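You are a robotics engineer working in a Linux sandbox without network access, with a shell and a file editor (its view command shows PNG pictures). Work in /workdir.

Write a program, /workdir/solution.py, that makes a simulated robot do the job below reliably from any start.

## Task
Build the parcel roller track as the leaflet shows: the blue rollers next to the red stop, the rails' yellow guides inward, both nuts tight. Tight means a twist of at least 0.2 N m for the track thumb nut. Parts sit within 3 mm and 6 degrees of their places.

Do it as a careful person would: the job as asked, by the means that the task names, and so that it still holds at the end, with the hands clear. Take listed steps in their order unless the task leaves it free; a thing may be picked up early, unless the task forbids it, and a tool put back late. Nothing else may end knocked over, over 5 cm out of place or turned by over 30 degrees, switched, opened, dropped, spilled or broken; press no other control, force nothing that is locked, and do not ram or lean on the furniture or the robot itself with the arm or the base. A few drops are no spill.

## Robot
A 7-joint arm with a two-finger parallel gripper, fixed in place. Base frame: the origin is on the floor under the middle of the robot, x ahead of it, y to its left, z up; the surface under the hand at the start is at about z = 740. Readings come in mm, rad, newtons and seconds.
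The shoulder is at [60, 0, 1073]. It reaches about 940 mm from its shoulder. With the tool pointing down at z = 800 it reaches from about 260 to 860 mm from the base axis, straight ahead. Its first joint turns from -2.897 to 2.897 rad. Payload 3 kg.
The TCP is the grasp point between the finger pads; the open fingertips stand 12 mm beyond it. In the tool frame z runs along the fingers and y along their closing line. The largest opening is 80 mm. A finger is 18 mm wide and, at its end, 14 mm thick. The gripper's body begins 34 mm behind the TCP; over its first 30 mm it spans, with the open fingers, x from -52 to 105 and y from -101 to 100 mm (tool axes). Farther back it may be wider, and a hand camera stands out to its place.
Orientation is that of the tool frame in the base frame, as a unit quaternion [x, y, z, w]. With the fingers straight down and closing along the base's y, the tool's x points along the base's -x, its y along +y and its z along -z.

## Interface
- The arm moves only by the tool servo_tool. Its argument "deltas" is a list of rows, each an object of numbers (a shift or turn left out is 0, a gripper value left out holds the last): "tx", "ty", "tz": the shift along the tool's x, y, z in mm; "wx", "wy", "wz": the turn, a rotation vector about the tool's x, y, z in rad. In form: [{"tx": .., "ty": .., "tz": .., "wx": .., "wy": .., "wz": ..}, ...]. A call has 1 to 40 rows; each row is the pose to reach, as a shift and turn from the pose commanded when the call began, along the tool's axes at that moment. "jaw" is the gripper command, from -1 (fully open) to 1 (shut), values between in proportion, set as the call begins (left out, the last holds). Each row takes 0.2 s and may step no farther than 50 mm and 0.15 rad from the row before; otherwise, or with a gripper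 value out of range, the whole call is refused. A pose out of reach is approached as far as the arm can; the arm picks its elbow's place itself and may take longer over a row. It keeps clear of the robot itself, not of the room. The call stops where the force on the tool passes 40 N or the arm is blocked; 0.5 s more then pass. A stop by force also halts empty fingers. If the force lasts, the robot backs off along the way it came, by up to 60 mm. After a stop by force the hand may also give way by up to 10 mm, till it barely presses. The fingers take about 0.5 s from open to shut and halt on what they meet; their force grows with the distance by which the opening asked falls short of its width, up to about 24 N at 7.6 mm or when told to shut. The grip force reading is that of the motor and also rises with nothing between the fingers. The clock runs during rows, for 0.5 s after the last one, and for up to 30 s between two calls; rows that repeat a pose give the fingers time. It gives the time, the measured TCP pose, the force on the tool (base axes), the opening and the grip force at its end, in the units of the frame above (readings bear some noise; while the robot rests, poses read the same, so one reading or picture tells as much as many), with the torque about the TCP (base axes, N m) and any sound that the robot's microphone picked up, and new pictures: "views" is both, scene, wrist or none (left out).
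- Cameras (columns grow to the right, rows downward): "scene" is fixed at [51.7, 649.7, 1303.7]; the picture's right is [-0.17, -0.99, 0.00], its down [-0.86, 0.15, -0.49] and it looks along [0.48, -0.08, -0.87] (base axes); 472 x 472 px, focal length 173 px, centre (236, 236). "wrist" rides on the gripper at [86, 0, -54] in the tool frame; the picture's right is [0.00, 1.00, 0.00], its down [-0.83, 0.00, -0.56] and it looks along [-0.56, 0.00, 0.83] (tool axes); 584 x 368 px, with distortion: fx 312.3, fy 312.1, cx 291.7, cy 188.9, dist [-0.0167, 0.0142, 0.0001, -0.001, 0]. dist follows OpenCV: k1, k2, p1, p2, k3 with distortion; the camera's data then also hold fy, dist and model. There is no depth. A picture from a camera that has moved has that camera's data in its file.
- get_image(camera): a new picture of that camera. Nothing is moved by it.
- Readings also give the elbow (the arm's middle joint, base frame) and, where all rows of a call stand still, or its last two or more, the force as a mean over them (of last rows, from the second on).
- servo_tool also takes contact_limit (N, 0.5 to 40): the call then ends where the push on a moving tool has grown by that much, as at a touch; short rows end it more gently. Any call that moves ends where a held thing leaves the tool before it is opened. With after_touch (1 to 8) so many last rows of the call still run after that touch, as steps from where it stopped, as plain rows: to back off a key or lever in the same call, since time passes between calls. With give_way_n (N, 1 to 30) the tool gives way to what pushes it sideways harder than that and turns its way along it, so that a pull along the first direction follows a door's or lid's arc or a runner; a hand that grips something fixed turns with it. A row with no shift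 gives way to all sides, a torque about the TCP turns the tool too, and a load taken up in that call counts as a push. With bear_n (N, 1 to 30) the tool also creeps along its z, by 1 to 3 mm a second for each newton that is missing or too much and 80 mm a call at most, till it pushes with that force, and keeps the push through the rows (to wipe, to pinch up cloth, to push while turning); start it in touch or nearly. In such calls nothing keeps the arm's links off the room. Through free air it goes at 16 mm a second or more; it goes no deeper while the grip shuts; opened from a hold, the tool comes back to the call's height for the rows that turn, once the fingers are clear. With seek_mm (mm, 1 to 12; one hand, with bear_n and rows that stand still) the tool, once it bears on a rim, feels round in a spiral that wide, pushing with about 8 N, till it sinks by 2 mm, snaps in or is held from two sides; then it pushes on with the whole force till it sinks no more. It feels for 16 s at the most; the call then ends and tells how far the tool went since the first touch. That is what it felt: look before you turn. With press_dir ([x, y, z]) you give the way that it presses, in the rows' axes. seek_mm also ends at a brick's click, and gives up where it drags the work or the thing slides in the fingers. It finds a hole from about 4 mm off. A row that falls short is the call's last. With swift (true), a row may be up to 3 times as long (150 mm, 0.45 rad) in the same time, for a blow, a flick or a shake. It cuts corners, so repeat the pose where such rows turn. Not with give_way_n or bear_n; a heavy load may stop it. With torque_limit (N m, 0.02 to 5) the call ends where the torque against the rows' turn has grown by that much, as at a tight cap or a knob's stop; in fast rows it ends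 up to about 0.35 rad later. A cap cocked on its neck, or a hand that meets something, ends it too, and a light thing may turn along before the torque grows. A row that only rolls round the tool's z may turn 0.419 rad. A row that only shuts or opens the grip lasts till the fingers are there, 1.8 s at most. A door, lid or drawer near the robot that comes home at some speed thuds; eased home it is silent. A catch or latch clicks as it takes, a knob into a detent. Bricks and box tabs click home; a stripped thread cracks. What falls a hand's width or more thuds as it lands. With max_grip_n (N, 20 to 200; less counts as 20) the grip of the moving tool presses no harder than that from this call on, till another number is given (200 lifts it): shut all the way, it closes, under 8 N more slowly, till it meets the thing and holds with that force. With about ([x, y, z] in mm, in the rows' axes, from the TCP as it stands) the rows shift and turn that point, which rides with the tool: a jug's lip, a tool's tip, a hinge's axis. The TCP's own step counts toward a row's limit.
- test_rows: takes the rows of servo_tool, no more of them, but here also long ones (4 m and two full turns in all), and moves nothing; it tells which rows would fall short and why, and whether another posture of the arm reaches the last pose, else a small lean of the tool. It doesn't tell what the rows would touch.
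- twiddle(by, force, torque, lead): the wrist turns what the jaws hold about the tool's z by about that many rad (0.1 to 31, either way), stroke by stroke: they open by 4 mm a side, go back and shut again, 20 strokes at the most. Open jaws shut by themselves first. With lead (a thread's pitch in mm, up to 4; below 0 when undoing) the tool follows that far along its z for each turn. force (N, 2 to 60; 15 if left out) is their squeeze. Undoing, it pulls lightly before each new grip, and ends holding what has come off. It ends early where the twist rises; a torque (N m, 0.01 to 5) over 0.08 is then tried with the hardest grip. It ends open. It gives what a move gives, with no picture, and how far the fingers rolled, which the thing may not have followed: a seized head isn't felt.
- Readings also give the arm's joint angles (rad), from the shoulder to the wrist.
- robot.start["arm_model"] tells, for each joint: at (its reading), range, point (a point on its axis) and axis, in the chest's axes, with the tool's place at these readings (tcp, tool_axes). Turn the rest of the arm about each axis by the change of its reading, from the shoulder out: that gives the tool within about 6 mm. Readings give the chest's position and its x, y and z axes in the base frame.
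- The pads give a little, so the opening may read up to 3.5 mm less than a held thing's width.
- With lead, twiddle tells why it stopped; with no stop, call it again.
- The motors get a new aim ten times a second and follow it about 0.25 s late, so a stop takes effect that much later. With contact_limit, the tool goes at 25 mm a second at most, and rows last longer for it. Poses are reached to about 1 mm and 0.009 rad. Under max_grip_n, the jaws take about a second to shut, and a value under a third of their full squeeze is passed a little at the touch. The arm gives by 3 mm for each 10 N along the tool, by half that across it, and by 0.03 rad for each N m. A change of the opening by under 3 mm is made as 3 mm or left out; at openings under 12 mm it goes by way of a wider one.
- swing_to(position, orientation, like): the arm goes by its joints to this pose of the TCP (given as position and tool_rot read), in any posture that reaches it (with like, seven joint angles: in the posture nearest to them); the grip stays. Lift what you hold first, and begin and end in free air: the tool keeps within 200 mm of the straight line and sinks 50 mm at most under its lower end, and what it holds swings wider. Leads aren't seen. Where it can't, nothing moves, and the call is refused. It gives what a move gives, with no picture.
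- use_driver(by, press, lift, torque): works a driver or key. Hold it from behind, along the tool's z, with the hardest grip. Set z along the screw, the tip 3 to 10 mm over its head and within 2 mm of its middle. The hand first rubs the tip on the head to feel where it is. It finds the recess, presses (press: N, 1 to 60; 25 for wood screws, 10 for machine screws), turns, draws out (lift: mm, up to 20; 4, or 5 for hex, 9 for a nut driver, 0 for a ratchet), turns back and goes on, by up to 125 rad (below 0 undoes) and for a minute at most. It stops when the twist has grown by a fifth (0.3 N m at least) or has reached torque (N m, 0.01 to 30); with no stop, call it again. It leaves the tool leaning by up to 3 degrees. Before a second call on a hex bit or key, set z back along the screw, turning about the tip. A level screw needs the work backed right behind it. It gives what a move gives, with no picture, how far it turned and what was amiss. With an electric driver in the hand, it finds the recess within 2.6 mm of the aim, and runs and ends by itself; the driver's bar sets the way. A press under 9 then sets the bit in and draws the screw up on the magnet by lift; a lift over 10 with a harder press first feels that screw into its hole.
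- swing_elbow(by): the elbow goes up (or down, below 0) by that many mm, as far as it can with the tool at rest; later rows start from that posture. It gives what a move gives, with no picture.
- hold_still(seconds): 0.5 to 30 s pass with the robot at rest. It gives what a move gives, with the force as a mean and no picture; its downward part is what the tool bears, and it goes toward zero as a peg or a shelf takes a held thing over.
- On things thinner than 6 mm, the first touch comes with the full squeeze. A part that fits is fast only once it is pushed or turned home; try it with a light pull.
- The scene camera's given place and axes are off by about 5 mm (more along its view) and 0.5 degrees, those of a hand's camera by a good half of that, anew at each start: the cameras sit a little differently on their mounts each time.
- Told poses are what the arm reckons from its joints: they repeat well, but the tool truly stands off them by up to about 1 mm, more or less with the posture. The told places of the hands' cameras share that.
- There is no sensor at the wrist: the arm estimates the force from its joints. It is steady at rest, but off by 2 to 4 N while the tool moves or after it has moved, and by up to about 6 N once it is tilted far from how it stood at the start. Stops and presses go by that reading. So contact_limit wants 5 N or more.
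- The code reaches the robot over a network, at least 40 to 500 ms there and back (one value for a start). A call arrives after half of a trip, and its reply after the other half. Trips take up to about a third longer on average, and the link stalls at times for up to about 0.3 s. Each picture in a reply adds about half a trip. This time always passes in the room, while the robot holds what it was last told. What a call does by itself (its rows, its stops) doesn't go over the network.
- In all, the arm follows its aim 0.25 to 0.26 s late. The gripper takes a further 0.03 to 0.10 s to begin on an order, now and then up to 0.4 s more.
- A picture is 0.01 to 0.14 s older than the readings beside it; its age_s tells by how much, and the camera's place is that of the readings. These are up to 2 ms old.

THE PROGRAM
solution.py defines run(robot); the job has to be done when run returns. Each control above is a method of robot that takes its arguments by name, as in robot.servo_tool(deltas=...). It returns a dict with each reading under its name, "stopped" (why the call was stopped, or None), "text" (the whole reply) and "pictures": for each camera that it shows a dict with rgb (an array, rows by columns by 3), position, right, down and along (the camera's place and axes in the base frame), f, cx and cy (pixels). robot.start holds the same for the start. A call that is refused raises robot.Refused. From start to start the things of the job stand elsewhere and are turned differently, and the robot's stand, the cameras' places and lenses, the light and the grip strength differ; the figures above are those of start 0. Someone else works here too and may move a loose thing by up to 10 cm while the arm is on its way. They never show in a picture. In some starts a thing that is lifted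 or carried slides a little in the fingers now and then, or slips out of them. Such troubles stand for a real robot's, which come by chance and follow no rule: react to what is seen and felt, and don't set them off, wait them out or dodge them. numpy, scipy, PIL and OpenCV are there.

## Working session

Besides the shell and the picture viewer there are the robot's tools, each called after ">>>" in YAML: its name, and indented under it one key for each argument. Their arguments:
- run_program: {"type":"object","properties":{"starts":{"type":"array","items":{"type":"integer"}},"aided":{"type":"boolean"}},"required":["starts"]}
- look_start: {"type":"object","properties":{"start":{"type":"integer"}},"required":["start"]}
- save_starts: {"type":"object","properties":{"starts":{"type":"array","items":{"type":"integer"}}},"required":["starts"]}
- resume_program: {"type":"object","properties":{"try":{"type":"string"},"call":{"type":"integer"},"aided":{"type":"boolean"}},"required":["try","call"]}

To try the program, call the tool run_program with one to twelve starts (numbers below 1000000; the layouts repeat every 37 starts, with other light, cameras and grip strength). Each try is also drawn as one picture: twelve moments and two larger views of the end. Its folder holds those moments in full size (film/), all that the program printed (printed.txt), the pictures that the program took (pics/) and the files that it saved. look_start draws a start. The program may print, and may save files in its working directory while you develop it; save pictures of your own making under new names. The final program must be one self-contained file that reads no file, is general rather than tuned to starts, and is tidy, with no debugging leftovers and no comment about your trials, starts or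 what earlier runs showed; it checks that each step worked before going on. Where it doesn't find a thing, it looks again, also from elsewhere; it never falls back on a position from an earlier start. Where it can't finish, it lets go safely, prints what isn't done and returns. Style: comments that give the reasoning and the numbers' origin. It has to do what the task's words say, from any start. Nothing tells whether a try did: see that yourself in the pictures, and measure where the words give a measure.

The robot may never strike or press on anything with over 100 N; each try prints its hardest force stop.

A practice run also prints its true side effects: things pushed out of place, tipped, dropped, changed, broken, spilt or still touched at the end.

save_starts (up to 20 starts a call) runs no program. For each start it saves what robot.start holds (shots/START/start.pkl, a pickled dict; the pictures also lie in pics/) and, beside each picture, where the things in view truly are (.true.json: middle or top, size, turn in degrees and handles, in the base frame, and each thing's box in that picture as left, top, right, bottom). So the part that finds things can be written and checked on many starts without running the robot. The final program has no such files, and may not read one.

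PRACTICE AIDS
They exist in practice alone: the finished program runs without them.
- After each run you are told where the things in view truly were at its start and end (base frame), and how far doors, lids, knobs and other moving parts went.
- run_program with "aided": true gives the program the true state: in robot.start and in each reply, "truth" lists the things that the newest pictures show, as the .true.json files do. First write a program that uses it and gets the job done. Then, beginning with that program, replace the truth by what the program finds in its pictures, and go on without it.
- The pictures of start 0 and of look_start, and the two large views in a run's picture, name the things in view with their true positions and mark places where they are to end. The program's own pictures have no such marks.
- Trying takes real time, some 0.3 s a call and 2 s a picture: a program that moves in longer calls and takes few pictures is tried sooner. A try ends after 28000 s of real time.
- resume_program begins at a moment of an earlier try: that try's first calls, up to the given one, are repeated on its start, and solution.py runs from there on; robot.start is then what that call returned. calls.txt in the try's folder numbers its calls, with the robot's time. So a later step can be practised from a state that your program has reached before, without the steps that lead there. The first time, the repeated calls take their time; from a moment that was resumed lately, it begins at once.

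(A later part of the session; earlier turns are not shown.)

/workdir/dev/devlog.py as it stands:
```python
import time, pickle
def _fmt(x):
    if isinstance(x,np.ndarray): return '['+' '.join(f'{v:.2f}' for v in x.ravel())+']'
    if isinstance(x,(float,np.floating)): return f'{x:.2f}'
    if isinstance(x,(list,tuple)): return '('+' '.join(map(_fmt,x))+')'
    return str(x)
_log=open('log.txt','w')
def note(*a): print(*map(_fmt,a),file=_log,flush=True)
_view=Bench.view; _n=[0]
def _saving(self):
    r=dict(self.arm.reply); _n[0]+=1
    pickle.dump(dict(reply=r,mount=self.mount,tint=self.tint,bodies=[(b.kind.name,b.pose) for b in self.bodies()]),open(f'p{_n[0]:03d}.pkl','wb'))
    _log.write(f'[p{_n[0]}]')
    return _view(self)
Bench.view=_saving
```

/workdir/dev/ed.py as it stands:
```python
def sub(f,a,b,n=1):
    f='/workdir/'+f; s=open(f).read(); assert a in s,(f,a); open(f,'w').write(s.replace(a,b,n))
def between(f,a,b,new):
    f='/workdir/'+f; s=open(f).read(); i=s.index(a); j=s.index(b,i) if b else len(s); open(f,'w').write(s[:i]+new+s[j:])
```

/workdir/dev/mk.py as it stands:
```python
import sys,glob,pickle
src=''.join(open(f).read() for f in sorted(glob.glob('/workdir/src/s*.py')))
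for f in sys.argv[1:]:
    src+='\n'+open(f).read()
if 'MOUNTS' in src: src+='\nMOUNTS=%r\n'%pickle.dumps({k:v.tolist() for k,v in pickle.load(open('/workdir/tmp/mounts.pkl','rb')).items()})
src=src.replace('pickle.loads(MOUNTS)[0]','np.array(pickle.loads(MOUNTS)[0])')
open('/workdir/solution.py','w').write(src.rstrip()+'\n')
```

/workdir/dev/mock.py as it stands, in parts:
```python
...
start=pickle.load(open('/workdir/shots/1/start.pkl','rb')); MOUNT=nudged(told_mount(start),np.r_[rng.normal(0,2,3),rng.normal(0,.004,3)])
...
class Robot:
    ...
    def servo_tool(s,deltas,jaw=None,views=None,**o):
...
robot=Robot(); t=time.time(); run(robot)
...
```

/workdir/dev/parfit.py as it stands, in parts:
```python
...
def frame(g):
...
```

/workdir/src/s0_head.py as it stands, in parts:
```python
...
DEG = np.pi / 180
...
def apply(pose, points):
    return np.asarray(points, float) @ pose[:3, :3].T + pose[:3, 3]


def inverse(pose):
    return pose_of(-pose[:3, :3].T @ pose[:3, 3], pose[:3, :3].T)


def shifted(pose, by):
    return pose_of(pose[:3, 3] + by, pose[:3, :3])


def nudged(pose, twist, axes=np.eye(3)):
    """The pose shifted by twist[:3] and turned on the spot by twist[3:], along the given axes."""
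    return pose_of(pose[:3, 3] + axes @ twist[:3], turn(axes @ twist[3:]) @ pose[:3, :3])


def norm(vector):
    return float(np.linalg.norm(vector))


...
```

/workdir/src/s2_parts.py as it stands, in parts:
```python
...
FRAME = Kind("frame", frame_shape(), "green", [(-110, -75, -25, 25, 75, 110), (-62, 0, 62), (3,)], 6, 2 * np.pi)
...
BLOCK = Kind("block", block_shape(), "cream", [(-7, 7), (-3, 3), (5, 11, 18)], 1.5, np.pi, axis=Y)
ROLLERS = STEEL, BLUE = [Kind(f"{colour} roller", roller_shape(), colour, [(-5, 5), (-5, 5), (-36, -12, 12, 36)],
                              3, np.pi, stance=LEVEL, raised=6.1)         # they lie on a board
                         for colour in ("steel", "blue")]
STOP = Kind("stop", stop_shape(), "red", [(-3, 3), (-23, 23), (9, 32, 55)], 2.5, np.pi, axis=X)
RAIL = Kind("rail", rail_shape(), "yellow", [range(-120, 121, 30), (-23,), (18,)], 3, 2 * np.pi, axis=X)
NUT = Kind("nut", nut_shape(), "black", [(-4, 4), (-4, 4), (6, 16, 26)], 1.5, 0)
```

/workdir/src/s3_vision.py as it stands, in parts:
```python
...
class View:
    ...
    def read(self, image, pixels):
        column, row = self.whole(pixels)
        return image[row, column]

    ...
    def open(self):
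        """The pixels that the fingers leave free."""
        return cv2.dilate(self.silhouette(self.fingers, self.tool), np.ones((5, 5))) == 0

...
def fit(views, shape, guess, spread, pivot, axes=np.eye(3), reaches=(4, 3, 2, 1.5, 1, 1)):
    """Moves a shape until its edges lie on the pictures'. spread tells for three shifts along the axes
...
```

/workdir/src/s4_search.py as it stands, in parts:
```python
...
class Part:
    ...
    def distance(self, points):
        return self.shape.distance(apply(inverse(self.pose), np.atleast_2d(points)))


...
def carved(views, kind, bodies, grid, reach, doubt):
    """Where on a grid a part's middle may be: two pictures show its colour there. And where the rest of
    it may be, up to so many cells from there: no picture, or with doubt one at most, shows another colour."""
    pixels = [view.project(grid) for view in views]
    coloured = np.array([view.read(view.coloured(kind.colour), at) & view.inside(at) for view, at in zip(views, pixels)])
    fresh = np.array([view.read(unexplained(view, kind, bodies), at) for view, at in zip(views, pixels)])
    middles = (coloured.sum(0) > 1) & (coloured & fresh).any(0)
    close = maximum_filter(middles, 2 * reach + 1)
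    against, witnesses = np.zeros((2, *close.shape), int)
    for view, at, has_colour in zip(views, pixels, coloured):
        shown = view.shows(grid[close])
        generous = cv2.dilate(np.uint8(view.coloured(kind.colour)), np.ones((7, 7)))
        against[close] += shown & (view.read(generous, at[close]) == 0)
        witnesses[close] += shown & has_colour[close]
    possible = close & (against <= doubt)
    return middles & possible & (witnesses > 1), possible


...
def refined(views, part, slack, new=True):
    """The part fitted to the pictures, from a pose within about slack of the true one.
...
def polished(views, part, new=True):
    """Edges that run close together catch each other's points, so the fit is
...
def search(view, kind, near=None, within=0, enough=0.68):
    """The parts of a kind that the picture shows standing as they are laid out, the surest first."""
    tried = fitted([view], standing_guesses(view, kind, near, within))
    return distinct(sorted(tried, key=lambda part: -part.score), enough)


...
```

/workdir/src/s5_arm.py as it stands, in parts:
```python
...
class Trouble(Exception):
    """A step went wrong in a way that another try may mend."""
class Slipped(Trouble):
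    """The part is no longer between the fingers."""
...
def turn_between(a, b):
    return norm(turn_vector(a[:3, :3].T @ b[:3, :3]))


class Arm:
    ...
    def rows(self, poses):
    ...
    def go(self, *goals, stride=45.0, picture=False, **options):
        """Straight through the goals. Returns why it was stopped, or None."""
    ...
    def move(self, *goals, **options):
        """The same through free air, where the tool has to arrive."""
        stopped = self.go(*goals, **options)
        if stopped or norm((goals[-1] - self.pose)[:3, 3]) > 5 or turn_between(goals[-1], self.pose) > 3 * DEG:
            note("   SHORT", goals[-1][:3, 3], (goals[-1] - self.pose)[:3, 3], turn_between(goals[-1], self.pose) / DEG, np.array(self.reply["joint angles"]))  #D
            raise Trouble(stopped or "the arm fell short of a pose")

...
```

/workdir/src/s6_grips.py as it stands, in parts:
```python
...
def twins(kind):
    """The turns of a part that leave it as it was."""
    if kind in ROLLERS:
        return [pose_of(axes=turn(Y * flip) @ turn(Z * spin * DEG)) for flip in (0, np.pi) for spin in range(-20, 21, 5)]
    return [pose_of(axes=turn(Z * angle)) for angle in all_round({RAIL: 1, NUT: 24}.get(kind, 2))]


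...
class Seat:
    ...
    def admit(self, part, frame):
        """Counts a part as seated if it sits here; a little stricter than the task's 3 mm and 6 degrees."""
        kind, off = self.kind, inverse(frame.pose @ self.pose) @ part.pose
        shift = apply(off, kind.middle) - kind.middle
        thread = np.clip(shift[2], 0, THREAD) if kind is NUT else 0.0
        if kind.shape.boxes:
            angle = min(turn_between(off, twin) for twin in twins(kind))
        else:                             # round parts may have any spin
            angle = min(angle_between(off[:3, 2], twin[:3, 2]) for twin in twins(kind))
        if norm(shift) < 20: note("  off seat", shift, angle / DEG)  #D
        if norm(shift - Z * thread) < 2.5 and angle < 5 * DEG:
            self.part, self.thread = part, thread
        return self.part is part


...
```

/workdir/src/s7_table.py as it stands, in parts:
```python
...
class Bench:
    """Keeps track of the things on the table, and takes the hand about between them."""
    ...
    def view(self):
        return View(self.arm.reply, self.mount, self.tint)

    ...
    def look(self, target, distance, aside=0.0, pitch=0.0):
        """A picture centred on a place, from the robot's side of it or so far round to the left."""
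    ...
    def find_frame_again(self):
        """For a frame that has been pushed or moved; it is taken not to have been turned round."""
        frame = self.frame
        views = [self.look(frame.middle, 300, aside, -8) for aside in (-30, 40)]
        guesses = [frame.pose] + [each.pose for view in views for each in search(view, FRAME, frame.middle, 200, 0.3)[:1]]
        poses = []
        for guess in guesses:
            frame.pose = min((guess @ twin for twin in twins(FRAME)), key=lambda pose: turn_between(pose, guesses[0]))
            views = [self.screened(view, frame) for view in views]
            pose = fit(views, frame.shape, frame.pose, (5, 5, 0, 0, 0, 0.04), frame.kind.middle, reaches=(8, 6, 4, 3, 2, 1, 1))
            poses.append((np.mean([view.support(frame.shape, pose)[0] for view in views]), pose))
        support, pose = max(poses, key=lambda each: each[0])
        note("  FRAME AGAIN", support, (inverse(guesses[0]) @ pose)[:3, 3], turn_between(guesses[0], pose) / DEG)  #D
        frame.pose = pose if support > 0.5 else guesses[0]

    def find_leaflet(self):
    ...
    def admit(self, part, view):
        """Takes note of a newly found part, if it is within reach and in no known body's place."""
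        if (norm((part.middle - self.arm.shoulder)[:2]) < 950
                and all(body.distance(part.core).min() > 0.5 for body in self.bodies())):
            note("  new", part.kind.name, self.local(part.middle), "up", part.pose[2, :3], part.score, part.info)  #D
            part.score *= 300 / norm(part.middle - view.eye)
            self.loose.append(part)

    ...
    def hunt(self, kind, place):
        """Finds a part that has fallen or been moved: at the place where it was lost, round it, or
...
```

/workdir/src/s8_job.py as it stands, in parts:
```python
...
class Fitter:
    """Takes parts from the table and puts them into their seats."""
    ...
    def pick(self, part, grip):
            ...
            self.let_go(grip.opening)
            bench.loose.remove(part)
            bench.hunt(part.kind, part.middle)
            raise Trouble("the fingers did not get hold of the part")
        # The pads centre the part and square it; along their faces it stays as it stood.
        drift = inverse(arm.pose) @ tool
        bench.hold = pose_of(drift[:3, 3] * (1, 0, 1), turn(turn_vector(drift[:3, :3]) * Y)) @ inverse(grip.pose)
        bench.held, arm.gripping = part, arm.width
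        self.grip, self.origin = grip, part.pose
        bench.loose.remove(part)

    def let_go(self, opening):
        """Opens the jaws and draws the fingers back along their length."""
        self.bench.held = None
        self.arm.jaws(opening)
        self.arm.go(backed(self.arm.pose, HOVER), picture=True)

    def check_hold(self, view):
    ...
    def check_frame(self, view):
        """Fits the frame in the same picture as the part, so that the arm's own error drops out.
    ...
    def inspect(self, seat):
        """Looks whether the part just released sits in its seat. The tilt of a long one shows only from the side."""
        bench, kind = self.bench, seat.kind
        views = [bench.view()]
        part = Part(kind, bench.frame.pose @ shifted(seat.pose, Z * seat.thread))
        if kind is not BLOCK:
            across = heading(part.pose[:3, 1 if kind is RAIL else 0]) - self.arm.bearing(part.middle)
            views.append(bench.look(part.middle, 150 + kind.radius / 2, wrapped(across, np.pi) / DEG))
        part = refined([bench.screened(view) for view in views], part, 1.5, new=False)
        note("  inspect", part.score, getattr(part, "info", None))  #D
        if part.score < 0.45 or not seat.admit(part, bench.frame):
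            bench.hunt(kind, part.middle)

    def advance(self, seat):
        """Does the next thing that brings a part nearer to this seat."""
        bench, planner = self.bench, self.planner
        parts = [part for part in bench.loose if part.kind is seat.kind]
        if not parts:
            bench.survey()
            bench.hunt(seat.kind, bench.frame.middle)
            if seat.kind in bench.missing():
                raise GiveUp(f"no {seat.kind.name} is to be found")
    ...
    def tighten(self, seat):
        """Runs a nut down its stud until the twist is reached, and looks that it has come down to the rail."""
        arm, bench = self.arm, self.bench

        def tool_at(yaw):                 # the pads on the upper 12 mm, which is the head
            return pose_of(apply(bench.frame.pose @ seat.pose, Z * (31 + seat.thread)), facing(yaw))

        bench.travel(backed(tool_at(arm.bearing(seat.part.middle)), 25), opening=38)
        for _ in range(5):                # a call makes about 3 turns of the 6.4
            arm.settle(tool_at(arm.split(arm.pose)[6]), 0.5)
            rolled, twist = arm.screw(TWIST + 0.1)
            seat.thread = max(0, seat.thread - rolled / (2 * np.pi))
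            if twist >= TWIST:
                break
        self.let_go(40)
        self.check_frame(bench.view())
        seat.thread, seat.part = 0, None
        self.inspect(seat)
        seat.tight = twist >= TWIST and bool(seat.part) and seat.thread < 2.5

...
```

View /workdir/tmp/m.png

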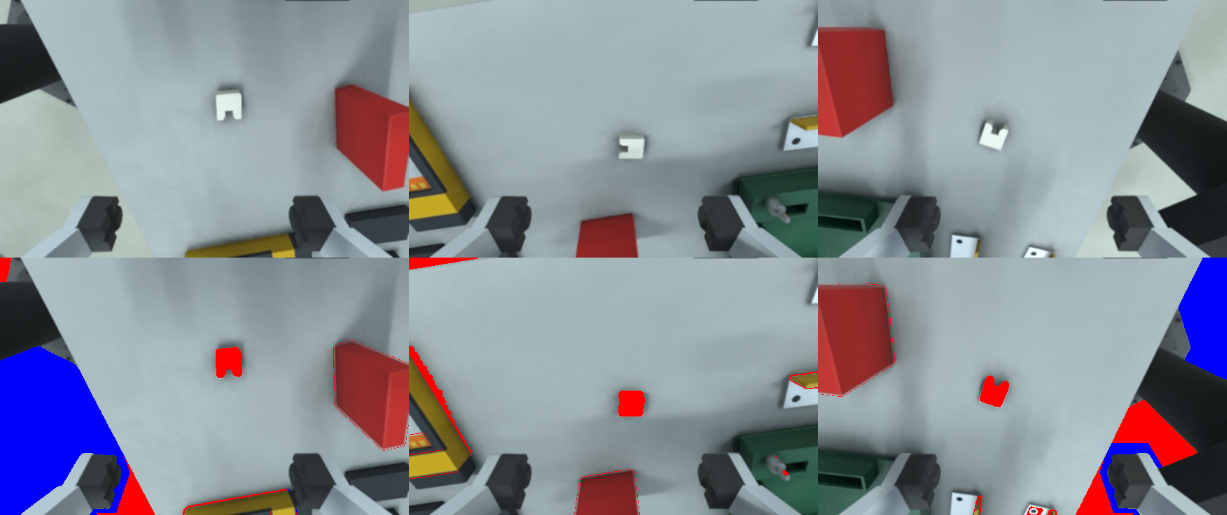

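```bash
cd /workdir; cat > /tmp/e5.py <<'EOF'
exec(open('dev/ed.py').read())
sub('src/s4_search.py','(coloured & fresh).any(0)','((coloured & fresh).sum(0) > 1 - doubt)')
sub('src/s6_grips.py','''        if norm(shift - Z * thread) < 2.5 and angle < 5 * DEG:''','''        # A nut that stands upright this close to the stud's axis can only be on the stud.
        if norm((shift - Z * thread) * (0.3, 0.3, 1) if kind is NUT else shift) < 2.5 and angle < 5 * DEG:''')
f='src/s8_job.py'
between(f,'''        part = refined([bench.screened(view) for view in views], part, 1.5, new=False)''','    def advance(self','''        for look_again in (False, True):
            if look_again:                # the frame stands loose, and may have been pushed
                bench.find_frame_again()
            views = [bench.screened(view) for view in views]
            part = refined(views, Part(kind, bench.frame.pose @ shifted(seat.pose, Z * seat.thread)), 1.5, new=False)
            if part.score < 0.6:
                part = polished(views, part, new=False)
            note("  inspect", part.score, getattr(part, "info", None))  #D
            if part.score > 0.45 and seat.admit(part, bench.frame):
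                return
        bench.hunt(kind, part.middle)

''')
sub(f,'''        self.check_frame(bench.view())
        seat.thread, seat.part = 0, None
''','''        bench.find_frame_again()          # the strokes make it creep by up to 3 mm
        seat.thread, seat.part = 0, None
''')
sub(f,'''        self.grip, self.origin = grip, part.pose
        bench.loose.remove(part)
''','''        self.grip, self.origin = grip, part.pose
        bench.loose.remove(part)
        # Out of the frame it is lifted gently at first. No part weighs over 5 N; more means that it is caught.
        if bench.frame.distance(part.skin).min() < 20 and arm.go(shifted(arm.pose, Z * 10), contact_limit=12):
            self.let_go(grip.opening)
            bench.find_frame_again()
            bench.hunt(part.kind, part.middle)
            raise Trouble("the part is caught on something")
''')
sub('src/s7_table.py','''        views = [self.look(frame.middle, 300, aside, -8) for aside in (-30, 40)]
        guesses = [frame.pose] + [each.pose for view in views for each in search(view, FRAME, frame.middle, 200, 0.3)[:1]]
        poses = []
        for guess in guesses:
            frame.pose = min((guess @ twin for twin in twins(FRAME)), key=lambda pose: turn_between(pose, guesses[0]))
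            views = [self.screened(view, frame) for view in views]
            pose = fit(views, frame.shape, frame.pose, (5, 5, 0, 0, 0, 0.04), frame.kind.middle, reaches=(8, 6, 4, 3, 2, 1, 1))
            poses.append((np.mean([view.support(frame.shape, pose)[0] for view in views]), pose))
        support, pose = max(poses, key=lambda each: each[0])
        note("  FRAME AGAIN", support, (inverse(guesses[0]) @ pose)[:3, 3], turn_between(guesses[0], pose) / DEG)  #D
        frame.pose = pose if support > 0.5 else guesses[0]
''','''        views = [self.look(frame.middle, 280, aside, -8) for aside in (-30, 40)]
        before = frame.pose

        def support_from(guess):
            frame.pose = min((guess @ twin for twin in twins(FRAME)), key=lambda pose: turn_between(pose, before))
            for reaches in ((8, 6, 4), (3, 2, 1, 1)):         # the parts in it move with it, and hide other edges
                screened = [self.screened(view, frame) for view in views]
                frame.pose = fit(screened, frame.shape, frame.pose, (5, 5, 0, 0, 0, 0.04), FRAME.middle, reaches=reaches)
            support = np.mean([view.support(frame.shape, frame.pose)[0] for view in views])
            note("  frame again", support, (inverse(before) @ frame.pose)[:3, 3], turn_between(before, frame.pose) / DEG)  #D
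            return support

        guesses = (each.pose for view in views for each in search(view, FRAME, apply(before, FRAME.middle), 200, 0.2)[:2])
        if support_from(before) < 0.55 and not any(support_from(guess) > 0.55 for guess in guesses):
            frame.pose = before
''')
EOF
python /tmp/e5.py; sed -n '/def inspect/,/def advance/p' src/s8_job.py | head -12
cat > dev/force.py <<'EOF'
# forced drops (development only)
_rng=[None]; _plan={}
_run=run; _travel=Bench.travel; _fill=Fitter.fill
def _ftravel(self,*goals,**o):
    arm=self.arm; part=self.held
    if part and _plan.get('armed') and (goals[-1]-arm.pose)[:3,3].dot((goals[-1]-arm.pose)[:3,3])>40**2:
        _plan['armed']=False; rng=_rng[0]; move=arm.move
        def cut(*way,**oo):
            arm.move=move
            k=int(len(way)*rng.uniform(0.05,1.0)**0.8); k=min(k,len(way)-2)
            move(*way[:k+1],stride=30)
            p=arm.pose; tilt=rng.normal(0,(5 if part.kind is RAIL else 9)*DEG,3)*(1,1,0.3)
            move(nudged(p,np.r_[0,0,rng.uniform(0,10)+(25 if part.kind is RAIL else 8 if part.kind in ROLLERS else 0)*norm(tilt)/0.15,tilt]))
            w=arm.width
            arm.reply=arm.robot.servo_tool(deltas=arm.rows([arm.pose]*2),jaw=float(1-min(80,w+14)/40))
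            arm.gripping=0.0
            note("  FORCED",part.kind.name)
            raise Slipped("forced")
        arm.move=cut
    return _travel(self,*goals,**o)
Bench.travel=_ftravel
def _ffill(self,seat):
    _plan['armed']=_rng[0].random()<RATES[seat.kind.name]
    try: _fill(self,seat)
    except GiveUp as e:
        note("  GAVEUP",e); print("GAVEUP",seat.name,e)
        if self.bench.held or seat.kind is not BLOCK: raise
Fitter.fill=_ffill
def _ftighten(self,seat): seat.tight=True
if not TIGHTEN: Fitter.tighten=_ftighten
_hunt=Bench.hunt
def _fhunt(self,kind,place):
    _hunt(self,kind,place)
    for p in self.loose:
        if p.kind is STOP and abs(p.pose[2,2])<0.5 and not _plan.get('shots'):
            _plan['shots']=True
            for a in (-90,-30,30,90,150): self.look(p.middle,125,a,8)
            note("  stop closeups")
Bench.hunt=_fhunt
_print=print
def print(*a):
    if not any(w in str(a[0]) for w in ("forced","no longer")): _print(*a)
def run(robot):
    _rng[0]=np.random.default_rng(int(abs(robot.start["pictures"]["wrist"]["rgb"].astype(int).sum()))+SEED)
    _run(robot)
EOF
cat > dev/rates.py <<'EOF'
SEED=0; TIGHTEN=False
RATES={"block":0.35,"steel roller":0.45,"blue roller":0.5,"stop":1,"rail":0.6,"nut":0.7}
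EOF
python dev/mk.py dev/devlog.py dev/rates.py dev/force.py; (time python dev/mock.py 0 0) 2>&1 | tail -32
```

```text
    def inspect(self, seat):
        """Looks whether the part just released sits in its seat. The tilt of a long one shows only from the side."""
        bench, kind = self.bench, seat.kind
        views = [bench.view()]
        part = Part(kind, bench.frame.pose @ shifted(seat.pose, Z * seat.thread))
        if kind is not BLOCK:
            across = heading(part.pose[:3, 1 if kind is RAIL else 0]) - self.arm.bearing(part.middle)
            views.append(bench.look(part.middle, 150 + kind.radius / 2, wrapped(across, np.pi) / DEG))
        for look_again in (False, True):
            if look_again:                # the frame stands loose, and may have been pushed
                bench.find_frame_again()
            views = [bench.screened(view) for view in views]
Traceback (most recent call last):
  File "/workdir/dev/mock.py", line 127, in <module>
    robot=Robot(); t=time.time(); run(robot)
                                  ~~~^^^^^^^
  File "solution.py", line 1947, in run
  File "solution.py", line 1871, in run
  File "solution.py", line 1349, in find_frame
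  File "solution.py", line 1891, in note
TypeError: print() got an unexpected keyword argument 'file'

real	0m2.115s
user	0m2.259s
sys	0m0.123s
```

```bash
cd /workdir; sed -i 's/^def print(\*a):/def print(*a,**k):/; s/if not any(w in str(a\[0\]) for w in ("forced","no longer")): _print(\*a)/if k or not any(w in str(a[0]) for w in ("forced","no longer")): _print(*a,**k)/' dev/force.py; python dev/mk.py dev/devlog.py dev/rates.py dev/force.py; (time python dev/mock.py 0 0) 2>&1 | tail -32 | cut -c1-150
```

```text
   mock: rests block [-1. 16. 17.] [0. 0. 1.]
   mock: rests block [150.  67.  41.] [-0.  0.  1.]
   mock: rests block [123.  65.  41.] [0. 0. 1.]
GAVEUP block at 100 in the far wall no grip
   mock: rests block [ -1. -24.  17.] [0. 0. 1.]
   mock: rests block [354. -50.  11.] [-0.  0.  1.]
   mock: rests block [101. -58.  41.] [0. 0. 1.]
   mock: rests steel roller [-121.  -54.   55.] [0.05 1.   0.  ]
   mock: rests steel roller [-107.    4.   43.] [-0.09  1.    0.  ]
   mock: rests blue roller [49. -1. 62.] [-0.15  0.99  0.  ]
   mock: rests stop [128.  -2.  60.] [-0.  0.  1.]
   mock: rests nut [288.  71.  16.] [-0.  0.  1.]
Not done: block at 100 in the far wall
mock end 672 s 353 calls 228 real; seated 17 of 20

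real	3m48.685s
user	3m57.479s
sys	0m0.611s
```

>>> run_program:
  starts: [8,9,12,13,14,15,16,17]

```text
start 8: the program ran to its end; ended at 1741 s after 552 calls; force stops 0; side effects: none; picture: runs/024_start8/film.png
truly, at the start (base frame, mm): track frame middle [373.0, 576.0, 769.0], turned -46.0 degrees; bearing block middle [336.0, 373.0, 751.0], turned -17.0 degrees; bearing block middle [348.0, 298.0, 751.0], turned -33.0 degrees; bearing block middle [447.0, 215.0, 751.0], turned -75.0 degrees; bearing block middle [382.0, 395.0, 751.0], turned -57.0 degrees; bearing block middle [422.0, 303.0, 751.0], turned -58.0 degrees; bearing block middle [453.0, 261.0, 751.0], turned -42.0 degrees; bearing block middle [371.0, 352.0, 751.0], turned -18.0 degrees; bearing block middle [479.0, 338.0, 751.0], turned -59.0 degrees; bearing block middle [561.0, 425.0, 751.0], turned -56.0 degrees; bearing block middle [461.0, 389.0, 751.0], turned -39.0 degrees; steel roller middle [28.0, 677.0, 759.0], turned 22.0 degrees; steel roller middle [80.0, 698.0, 759.0], turned 22.0 degrees; steel roller middle [184.0, 739.0, 759.0], turned 22.0 degrees; blue brake roller middle [-24.0, 657.0, 759.0], turned 22.0 degrees; blue brake roller middle [132.0, 718.0, 759.0], turned 22.0 degrees
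truly, at the end (base frame, mm): track frame middle [373.0, 576.0, 769.0], turned -46.0 degrees; bearing block middle [397.0, 459.0, 771.0], turned -46.0 degrees; bearing block middle [454.0, 585.0, 771.0], turned -46.0 degrees; bearing block middle [349.0, 692.0, 771.0], turned -46.0 degrees; bearing block middle [257.0, 603.0, 771.0], turned -46.0 degrees; bearing block middle [419.0, 621.0, 771.0], turned -46.0 degrees; bearing block middle [489.0, 549.0, 771.0], turned -46.0 degrees; bearing block middle [362.0, 496.0, 771.0], turned -46.0 degrees; bearing block middle [384.0, 657.0, 771.0], turned -47.0 degrees; steel roller middle [338.0, 612.0, 777.0], turned -46.0 degrees; steel roller middle [374.0, 576.0, 777.0], turned -46.0 degrees; steel roller middle [303.0, 647.0, 777.0], turned -46.0 degrees; blue brake roller middle [408.0, 540.0, 777.0], turned -46.0 degrees; blue brake roller middle [443.0, 505.0, 777.0], turned -46.0 degrees; guide rail middle [216.0, 407.0, 751.0], turned -52.0 degrees; guide rail middle [238.0, 504.0, 751.0], turned -45.0 degrees
GAVEUP red stop red stop: too many tries
Stopping: red stop: too many tries
Not done: red stop; far rail; near rail; far nut; near nut

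start 9: the program ran to its end; ended at 1648 s after 595 calls; force stops 0; side effects: none; picture: runs/024_start9/film.png
truly, at the start (base frame, mm): track frame middle [355.0, 569.0, 769.0], turned -40.0 degrees; bearing block middle [315.0, 314.0, 751.0], turned -26.0 degrees; bearing block middle [506.0, 248.0, 751.0], turned -36.0 degrees; bearing block middle [554.0, 227.0, 751.0], turned -54.0 degrees; bearing block middle [399.0, 336.0, 751.0], turned -54.0 degrees; bearing block middle [410.0, 276.0, 751.0], turned -77.0 degrees; bearing block middle [532.0, 279.0, 751.0], turned -25.0 degrees; bearing block middle [285.0, 350.0, 751.0], turned -15.0 degrees; bearing block middle [550.0, 417.0, 751.0], turned -81.0 degrees; bearing block middle [439.0, 358.0, 751.0], turned -46.0 degrees; bearing block middle [460.0, 419.0, 751.0], turned -51.0 degrees; steel roller middle [61.0, 677.0, 759.0], turned 39.0 degrees; steel roller middle [104.0, 713.0, 759.0], turned 39.0 degrees; steel roller middle [191.0, 783.0, 759.0], turned 39.0 degrees; blue brake roller middle [17.0, 642.0, 759.0], turned 39.0 degrees; blue brake roller middle [148.0, 748.0, 759.0], turned 39.0 degrees
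truly, at the end (base frame, mm): track frame middle [355.0, 569.0, 769.0], turned -40.0 degrees; bearing block middle [238.0, 585.0, 771.0], turned -40.0 degrees; bearing block middle [353.0, 488.0, 771.0], turned 140.0 degrees; bearing block middle [435.0, 586.0, 771.0], turned -40.0 degrees; bearing block middle [473.0, 554.0, 771.0], turned -40.0 degrees; bearing block middle [391.0, 457.0, 771.0], turned 140.0 degrees; bearing block middle [314.0, 521.0, 771.0], turned -40.0 degrees; bearing block middle [320.0, 683.0, 771.0], turned -40.0 degrees; bearing block middle [276.0, 553.0, 771.0], turned -40.0 degrees; steel roller middle [355.0, 570.0, 777.0], turned -40.0 degrees; steel roller middle [317.0, 601.0, 777.0], turned -40.0 degrees; steel roller middle [278.0, 633.0, 777.0], turned -40.0 degrees; blue brake roller middle [394.0, 538.0, 777.0], turned -40.0 degrees; blue brake roller middle [432.0, 505.0, 777.0], turned -40.0 degrees; guide rail middle [157.0, 465.0, 751.0], turned -49.0 degrees; guide rail middle [245.0, 475.0, 751.0], turned -48.0 degrees
GAVEUP red stop red stop: too many tries
Stopping: red stop: too many tries
Not done: red stop; far rail; near rail; far nut; near nut

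start 12: the program ran to its end; ended at 2598 s after 831 calls; force stops 0; side effects: none; picture: runs/024_start12/film.png
truly, at the start (base frame, mm): track frame middle [351.0, 597.0, 769.0], turned -35.0 degrees; bearing block middle [323.0, 290.0, 751.0], turned -44.0 degrees; bearing block middle [397.0, 262.0, 751.0], turned -64.0 degrees; bearing block middle [359.0, 238.0, 751.0], turned -28.0 degrees; bearing block middle [371.0, 291.0, 751.0], turned -62.0 degrees; bearing block middle [431.0, 302.0, 751.0], turned -65.0 degrees; bearing block middle [399.0, 331.0, 751.0], turned -72.0 degrees; bearing block middle [476.0, 450.0, 751.0], turned -29.0 degrees; bearing block middle [439.0, 386.0, 751.0], turned -32.0 degrees; bearing block middle [468.0, 249.0, 751.0], turned -32.0 degrees; bearing block middle [520.0, 457.0, 751.0], turned -77.0 degrees; steel roller middle [40.0, 718.0, 759.0], turned 35.0 degrees; steel roller middle [86.0, 750.0, 759.0], turned 35.0 degrees; steel roller middle [178.0, 814.0, 759.0], turned 35.0 degrees; blue brake roller middle [-6.0, 686.0, 759.0], turned 35.0 degrees; blue brake roller middle [132.0, 782.0, 759.0], turned 35.0 degrees
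truly, at the end (base frame, mm): track frame middle [351.0, 597.0, 769.0], turned -35.0 degrees; bearing block middle [387.0, 650.0, 771.0], turned -35.0 degrees; bearing block middle [396.0, 488.0, 771.0], turned 145.0 degrees; bearing block middle [428.0, 621.0, 771.0], turned -35.0 degrees; bearing block middle [272.0, 574.0, 771.0], turned 145.0 degrees; bearing block middle [469.0, 592.0, 771.0], turned 145.0 degrees; bearing block middle [314.0, 545.0, 771.0], turned -35.0 degrees; bearing block middle [346.0, 679.0, 771.0], turned -35.0 degrees; bearing block middle [96.0, 592.0, 746.0], turned -90.0 degrees; steel roller middle [351.0, 597.0, 777.0], turned -35.0 degrees; steel roller middle [309.0, 627.0, 777.0], turned -35.0 degrees; steel roller middle [269.0, 655.0, 775.0], turned -35.0 degrees; blue brake roller middle [393.0, 570.0, 777.0], turned -35.0 degrees; blue brake roller middle [432.0, 540.0, 777.0], turned -35.0 degrees; guide rail middle [211.0, 420.0, 751.0], turned -44.0 degrees; guide rail middle [265.0, 466.0, 751.0], turned -44.0 degrees
block at -100 in the near wall: the arm fell short of a pose
block at -100 in the near wall: the arm fell short of a pose
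block at -100 in the near wall: the arm fell short of a pose
block at -100 in the near wall: the arm fell short of a pose
block at -100 in the near wall: the arm fell short of a pose
GAVEUP block at -100 in the near wall block at -100 in the near wall: too many tries
block at 100 in the near wall: the arm fell short of a pose
block at 100 in the near wall: the arm fell short of a pose
block at 100 in the near wall: the arm fell short of a pose
GAVEUP red stop red stop: too many tries
Stopping: red stop: too many tries
Not done: block at -100 in the near wall; red stop; far rail; near rail; far nut; near nut

start 13: the program ran to its end; ended at 1618 s after 599 calls; force stops 0; side effects: none; picture: runs/024_start13/film.png
truly, at the start (base frame, mm): track frame middle [379.0, 612.0, 769.0], turned -42.0 degrees; bearing block middle [319.0, 322.0, 751.0], turned -33.0 degrees; bearing block middle [292.0, 283.0, 751.0], turned -35.0 degrees; bearing block middle [440.0, 178.0, 751.0], turned -41.0 degrees; bearing block middle [266.0, 325.0, 751.0], turned -11.0 degrees; bearing block middle [375.0, 356.0, 751.0], turned -19.0 degrees; bearing block middle [424.0, 222.0, 751.0], turned -51.0 degrees; bearing block middle [385.0, 397.0, 751.0], turned -9.0 degrees; bearing block middle [556.0, 406.0, 751.0], turned -14.0 degrees; bearing block middle [399.0, 298.0, 751.0], turned -54.0 degrees; bearing block middle [433.0, 405.0, 751.0], turned -47.0 degrees; steel roller middle [23.0, 691.0, 759.0], turned 45.0 degrees; steel roller middle [63.0, 730.0, 759.0], turned 45.0 degrees; steel roller middle [142.0, 810.0, 759.0], turned 45.0 degrees; blue brake roller middle [-16.0, 651.0, 759.0], turned 45.0 degrees; blue brake roller middle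 [102.0, 770.0, 759.0], turned 45.0 degrees
truly, at the end (base frame, mm): track frame middle [379.0, 612.0, 769.0], turned -42.0 degrees; bearing block middle [409.0, 497.0, 771.0], turned -42.0 degrees; bearing block middle [262.0, 631.0, 771.0], turned -42.0 degrees; bearing block middle [496.0, 592.0, 771.0], turned -42.0 degrees; bearing block middle [459.0, 626.0, 771.0], turned -42.0 degrees; bearing block middle [348.0, 727.0, 771.0], turned -42.0 degrees; bearing block middle [373.0, 531.0, 771.0], turned 138.0 degrees; bearing block middle [385.0, 693.0, 771.0], turned -42.0 degrees; bearing block middle [422.0, 659.0, 771.0], turned -42.0 degrees; steel roller middle [379.0, 612.0, 777.0], turned -42.0 degrees; steel roller middle [342.0, 645.0, 777.0], turned -42.0 degrees; steel roller middle [305.0, 679.0, 777.0], turned -42.0 degrees; blue brake roller middle [416.0, 579.0, 777.0], turned -42.0 degrees; blue brake roller middle [453.0, 544.0, 777.0], turned -42.0 degrees; guide rail middle [166.0, 455.0, 751.0], turned -40.0 degrees; guide rail middle [251.0, 502.0, 751.0], turned -40.0 degrees
red stop: the part slipped out of the fingers
GAVEUP red stop red stop: too many tries
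Stopping: red stop: too many tries
Not done: red stop; far rail; near rail; far nut; near nut

start 14: the program ran to its end; ended at 2026 s after 723 calls; force stops 0; side effects: none; picture: runs/024_start14/film.png
truly, at the start (base frame, mm): track frame middle [342.0, 586.0, 769.0], turned -40.0 degrees; bearing block middle [381.0, 216.0, 751.0], turned -39.0 degrees; bearing block middle [467.0, 198.0, 751.0], turned -75.0 degrees; bearing block middle [421.0, 229.0, 751.0], turned -23.0 degrees; bearing block middle [498.0, 447.0, 751.0], turned -80.0 degrees; bearing block middle [452.0, 341.0, 751.0], turned -37.0 degrees; bearing block middle [449.0, 293.0, 751.0], turned -14.0 degrees; bearing block middle [549.0, 450.0, 751.0], turned -42.0 degrees; steel roller middle [68.0, 683.0, 759.0], turned 46.0 degrees; steel roller middle [106.0, 723.0, 759.0], turned 46.0 degrees; steel roller middle [184.0, 805.0, 759.0], turned 46.0 degrees; blue brake roller middle [29.0, 642.0, 759.0], turned 46.0 degrees; blue brake roller middle [145.0, 764.0, 759.0], turned 46.0 degrees; guide rail middle [165.0, 424.0, 751.0], turned -44.0 degrees; guide rail middle [213.0, 483.0, 751.0], turned -43.0 degrees; red end stop middle [563.0, 356.0, 771.0], turned 35.0 degrees
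truly, at the end (base frame, mm): track frame middle [342.0, 586.0, 769.0], turned -40.0 degrees; bearing block middle [386.0, 320.0, 746.0], turned -130.0 degrees; bearing block middle [301.0, 538.0, 771.0], turned -40.0 degrees; bearing block middle [460.0, 572.0, 771.0], turned -40.0 degrees; bearing block middle [339.0, 505.0, 771.0], turned 141.0 degrees; bearing block middle [345.0, 668.0, 771.0], turned -40.0 degrees; steel roller middle [342.0, 587.0, 777.0], turned -40.0 degrees; steel roller middle [303.0, 618.0, 777.0], turned -40.0 degrees; steel roller middle [266.0, 651.0, 777.0], turned -40.0 degrees; blue brake roller middle [419.0, 523.0, 775.0], turned 140.0 degrees; blue brake roller middle [380.0, 556.0, 777.0], turned -40.0 degrees; guide rail middle [165.0, 424.0, 751.0], turned -44.0 degrees; guide rail middle [212.0, 482.0, 751.0], turned -42.0 degrees; red end stop middle [486.0, 300.0, 747.0], turned -42.0 degrees; track thumb nut middle [583.0, 499.0, 756.0], turned -75.0 degrees; track thumb nut middle [520.0, 406.0, 756.0], turned -37.0 degrees
GAVEUP block at 100 in the near wall block at 100 in the near wall: too many tries
GAVEUP red stop red stop: too many tries
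Stopping: red stop: too many tries
Not done: block at 100 in the near wall; red stop; far rail; near rail; far nut; near nut

start 15: the program ran to its end; ended at 1709 s after 617 calls; force stops 0; side effects: none; picture: runs/024_start15/film.png
truly, at the start (base frame, mm): track frame middle [339.0, 615.0, 769.0], turned -47.0 degrees; bearing block middle [288.0, 324.0, 751.0], turned -50.0 degrees; bearing block middle [360.0, 214.0, 751.0], turned -40.0 degrees; bearing block middle [328.0, 290.0, 751.0], turned -72.0 degrees; bearing block middle [395.0, 342.0, 751.0], turned -51.0 degrees; bearing block middle [419.0, 273.0, 751.0], turned -45.0 degrees; bearing block middle [442.0, 238.0, 751.0], turned -42.0 degrees; bearing block middle [513.0, 456.0, 751.0], turned -14.0 degrees; bearing block middle [416.0, 394.0, 751.0], turned -47.0 degrees; bearing block middle [487.0, 352.0, 751.0], turned -78.0 degrees; bearing block middle [467.0, 386.0, 751.0], turned -34.0 degrees; steel roller middle [76.0, 691.0, 759.0], turned 58.0 degrees; steel roller middle [105.0, 738.0, 759.0], turned 58.0 degrees; steel roller middle [165.0, 833.0, 759.0], turned 58.0 degrees; blue brake roller middle [46.0, 643.0, 759.0], turned 58.0 degrees; blue brake roller middle [135.0, 786.0, 759.0], turned 58.0 degrees
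truly, at the end (base frame, mm): track frame middle [339.0, 615.0, 769.0], turned -47.0 degrees; bearing block middle [386.0, 660.0, 771.0], turned -47.0 degrees; bearing block middle [326.0, 536.0, 771.0], turned 133.0 degrees; bearing block middle [352.0, 696.0, 771.0], turned -47.0 degrees; bearing block middle [317.0, 732.0, 771.0], turned -47.0 degrees; bearing block middle [292.0, 572.0, 771.0], turned -47.0 degrees; bearing block middle [224.0, 646.0, 771.0], turned 133.0 degrees; bearing block middle [420.0, 623.0, 771.0], turned -47.0 degrees; bearing block middle [258.0, 608.0, 771.0], turned -47.0 degrees; bearing block middle [454.0, 586.0, 771.0], turned -47.0 degrees; bearing block middle [360.0, 499.0, 771.0], turned 133.0 degrees; steel roller middle [304.0, 652.0, 777.0], turned -47.0 degrees; steel roller middle [338.0, 616.0, 777.0], turned -47.0 degrees; steel roller middle [271.0, 689.0, 777.0], turned -47.0 degrees; blue brake roller middle [372.0, 578.0, 777.0], turned -47.0 degrees; blue brake roller middle [407.0, 542.0, 777.0], turned -47.0 degrees
block at -50 in the far wall: the part slipped out of the fingers
GAVEUP red stop red stop: too many tries
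Stopping: red stop: too many tries
Not done: red stop; far rail; near rail; far nut; near nut

start 16: the program ran to its end; ended at 2581 s after 888 calls; force stops 0; side effects: none; picture: runs/024_start16/film.png
truly, at the start (base frame, mm): track frame middle [677.0, 177.0, 769.0], turned -76.0 degrees; bearing block middle [463.0, -45.0, 751.0], turned -70.0 degrees; bearing block middle [425.0, -59.0, 751.0], turned -112.0 degrees; bearing block middle [436.0, -110.0, 751.0], turned -62.0 degrees; bearing block middle [470.0, -118.0, 751.0], turned -82.0 degrees; bearing block middle [502.0, -75.0, 751.0], turned -101.0 degrees; bearing block middle [509.0, -7.0, 751.0], turned -99.0 degrees; bearing block middle [664.0, -34.0, 751.0], turned -116.0 degrees; bearing block middle [582.0, -81.0, 751.0], turned -72.0 degrees; bearing block middle [635.0, -74.0, 751.0], turned -99.0 degrees; steel roller middle [598.0, 481.0, 759.0], turned 2.0 degrees; steel roller middle [654.0, 484.0, 759.0], turned 2.0 degrees; steel roller middle [766.0, 488.0, 759.0], turned 2.0 degrees; blue brake roller middle [542.0, 479.0, 759.0], turned 2.0 degrees; blue brake roller middle [710.0, 486.0, 759.0], turned 2.0 degrees; guide rail middle [451.0, 150.0, 751.0], turned -90.0 degrees
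truly, at the end (base frame, mm): track frame middle [677.0, 177.0, 769.0], turned -76.0 degrees; bearing block middle [727.0, 241.0, 771.0], turned -76.0 degrees; bearing block middle [627.0, 112.0, 771.0], turned -76.0 degrees; bearing block middle [739.0, 192.0, 771.0], turned -76.0 degrees; bearing block middle [616.0, 161.0, 771.0], turned -76.0 degrees; bearing block middle [763.0, 95.0, 771.0], turned 104.0 degrees; bearing block middle [523.0, -69.0, 746.0], turned -178.0 degrees; bearing block middle [603.0, 210.0, 771.0], turned -76.0 degrees; steel roller middle [677.0, 177.0, 777.0], turned -76.0 degrees; steel roller middle [665.0, 225.0, 777.0], turned -76.0 degrees; steel roller middle [653.0, 273.0, 777.0], turned -76.0 degrees; blue brake roller middle [689.0, 128.0, 777.0], turned -76.0 degrees; blue brake roller middle [701.0, 80.0, 775.0], turned 97.0 degrees; guide rail middle [451.0, 150.0, 751.0], turned -90.0 degrees; guide rail middle [507.0, 159.0, 751.0], turned -88.0 degrees; red end stop middle [624.0, -83.0, 747.0], turned -86.0 degrees
GAVEUP block at 100 in the near wall block at 100 in the near wall: too many tries
GAVEUP red stop red stop: too many tries
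Stopping: red stop: too many tries
Not done: block at 100 in the near wall; red stop; far rail; near rail; far nut; near nut

start 17: the program ran to its end; ended at 956 s after 315 calls; force stops 0; side effects: none; picture: runs/024_start17/film.png
truly, at the start (base frame, mm): track frame middle [349.0, 577.0, 769.0], turned -37.0 degrees; bearing block middle [339.0, 282.0, 751.0], turned -40.0 degrees; bearing block middle [381.0, 252.0, 751.0], turned -23.0 degrees; bearing block middle [432.0, 235.0, 751.0], turned -15.0 degrees; bearing block middle [405.0, 349.0, 751.0], turned -75.0 degrees; bearing block middle [410.0, 284.0, 751.0], turned -57.0 degrees; bearing block middle [552.0, 302.0, 751.0], turned -73.0 degrees; bearing block middle [436.0, 391.0, 751.0], turned -43.0 degrees; bearing block middle [366.0, 320.0, 751.0], turned -54.0 degrees; bearing block middle [525.0, 266.0, 751.0], turned -71.0 degrees; bearing block middle [463.0, 436.0, 751.0], turned -41.0 degrees; steel roller middle [124.0, 718.0, 759.0], turned 50.0 degrees; steel roller middle [160.0, 760.0, 759.0], turned 50.0 degrees; steel roller middle [233.0, 846.0, 759.0], turned 50.0 degrees; blue brake roller middle [88.0, 675.0, 759.0], turned 50.0 degrees; blue brake roller middle [196.0, 803.0, 759.0], turned 50.0 degrees
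truly, at the end (base frame, mm): track frame middle [350.0, 577.0, 769.0], turned -37.0 degrees; bearing block middle [388.0, 628.0, 771.0], turned -37.0 degrees; bearing block middle [308.0, 688.0, 771.0], turned 143.0 degrees; bearing block middle [348.0, 659.0, 771.0], turned -37.0 degrees; bearing block middle [391.0, 466.0, 771.0], turned -37.0 degrees; bearing block middle [271.0, 557.0, 771.0], turned -38.0 degrees; bearing block middle [311.0, 526.0, 771.0], turned -37.0 degrees; bearing block middle [231.0, 587.0, 771.0], turned -37.0 degrees; bearing block middle [351.0, 496.0, 771.0], turned -37.0 degrees; steel roller middle [350.0, 578.0, 777.0], turned -37.0 degrees; steel roller middle [310.0, 607.0, 777.0], turned -37.0 degrees; steel roller middle [232.0, 846.0, 759.0], turned 50.0 degrees; blue brake roller middle [88.0, 674.0, 759.0], turned 50.0 degrees; blue brake roller middle [196.0, 803.0, 759.0], turned 50.0 degrees; guide rail middle [131.0, 474.0, 751.0], turned -44.0 degrees; guide rail middle [261.0, 448.0, 751.0], turned -46.0 degrees
GAVEUP steel roller at -100 no grip
Stopping: no grip
Not done: steel roller at -100; blue roller at 50; blue roller at 100; red stop; far rail; near rail; far nut; near nut
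```

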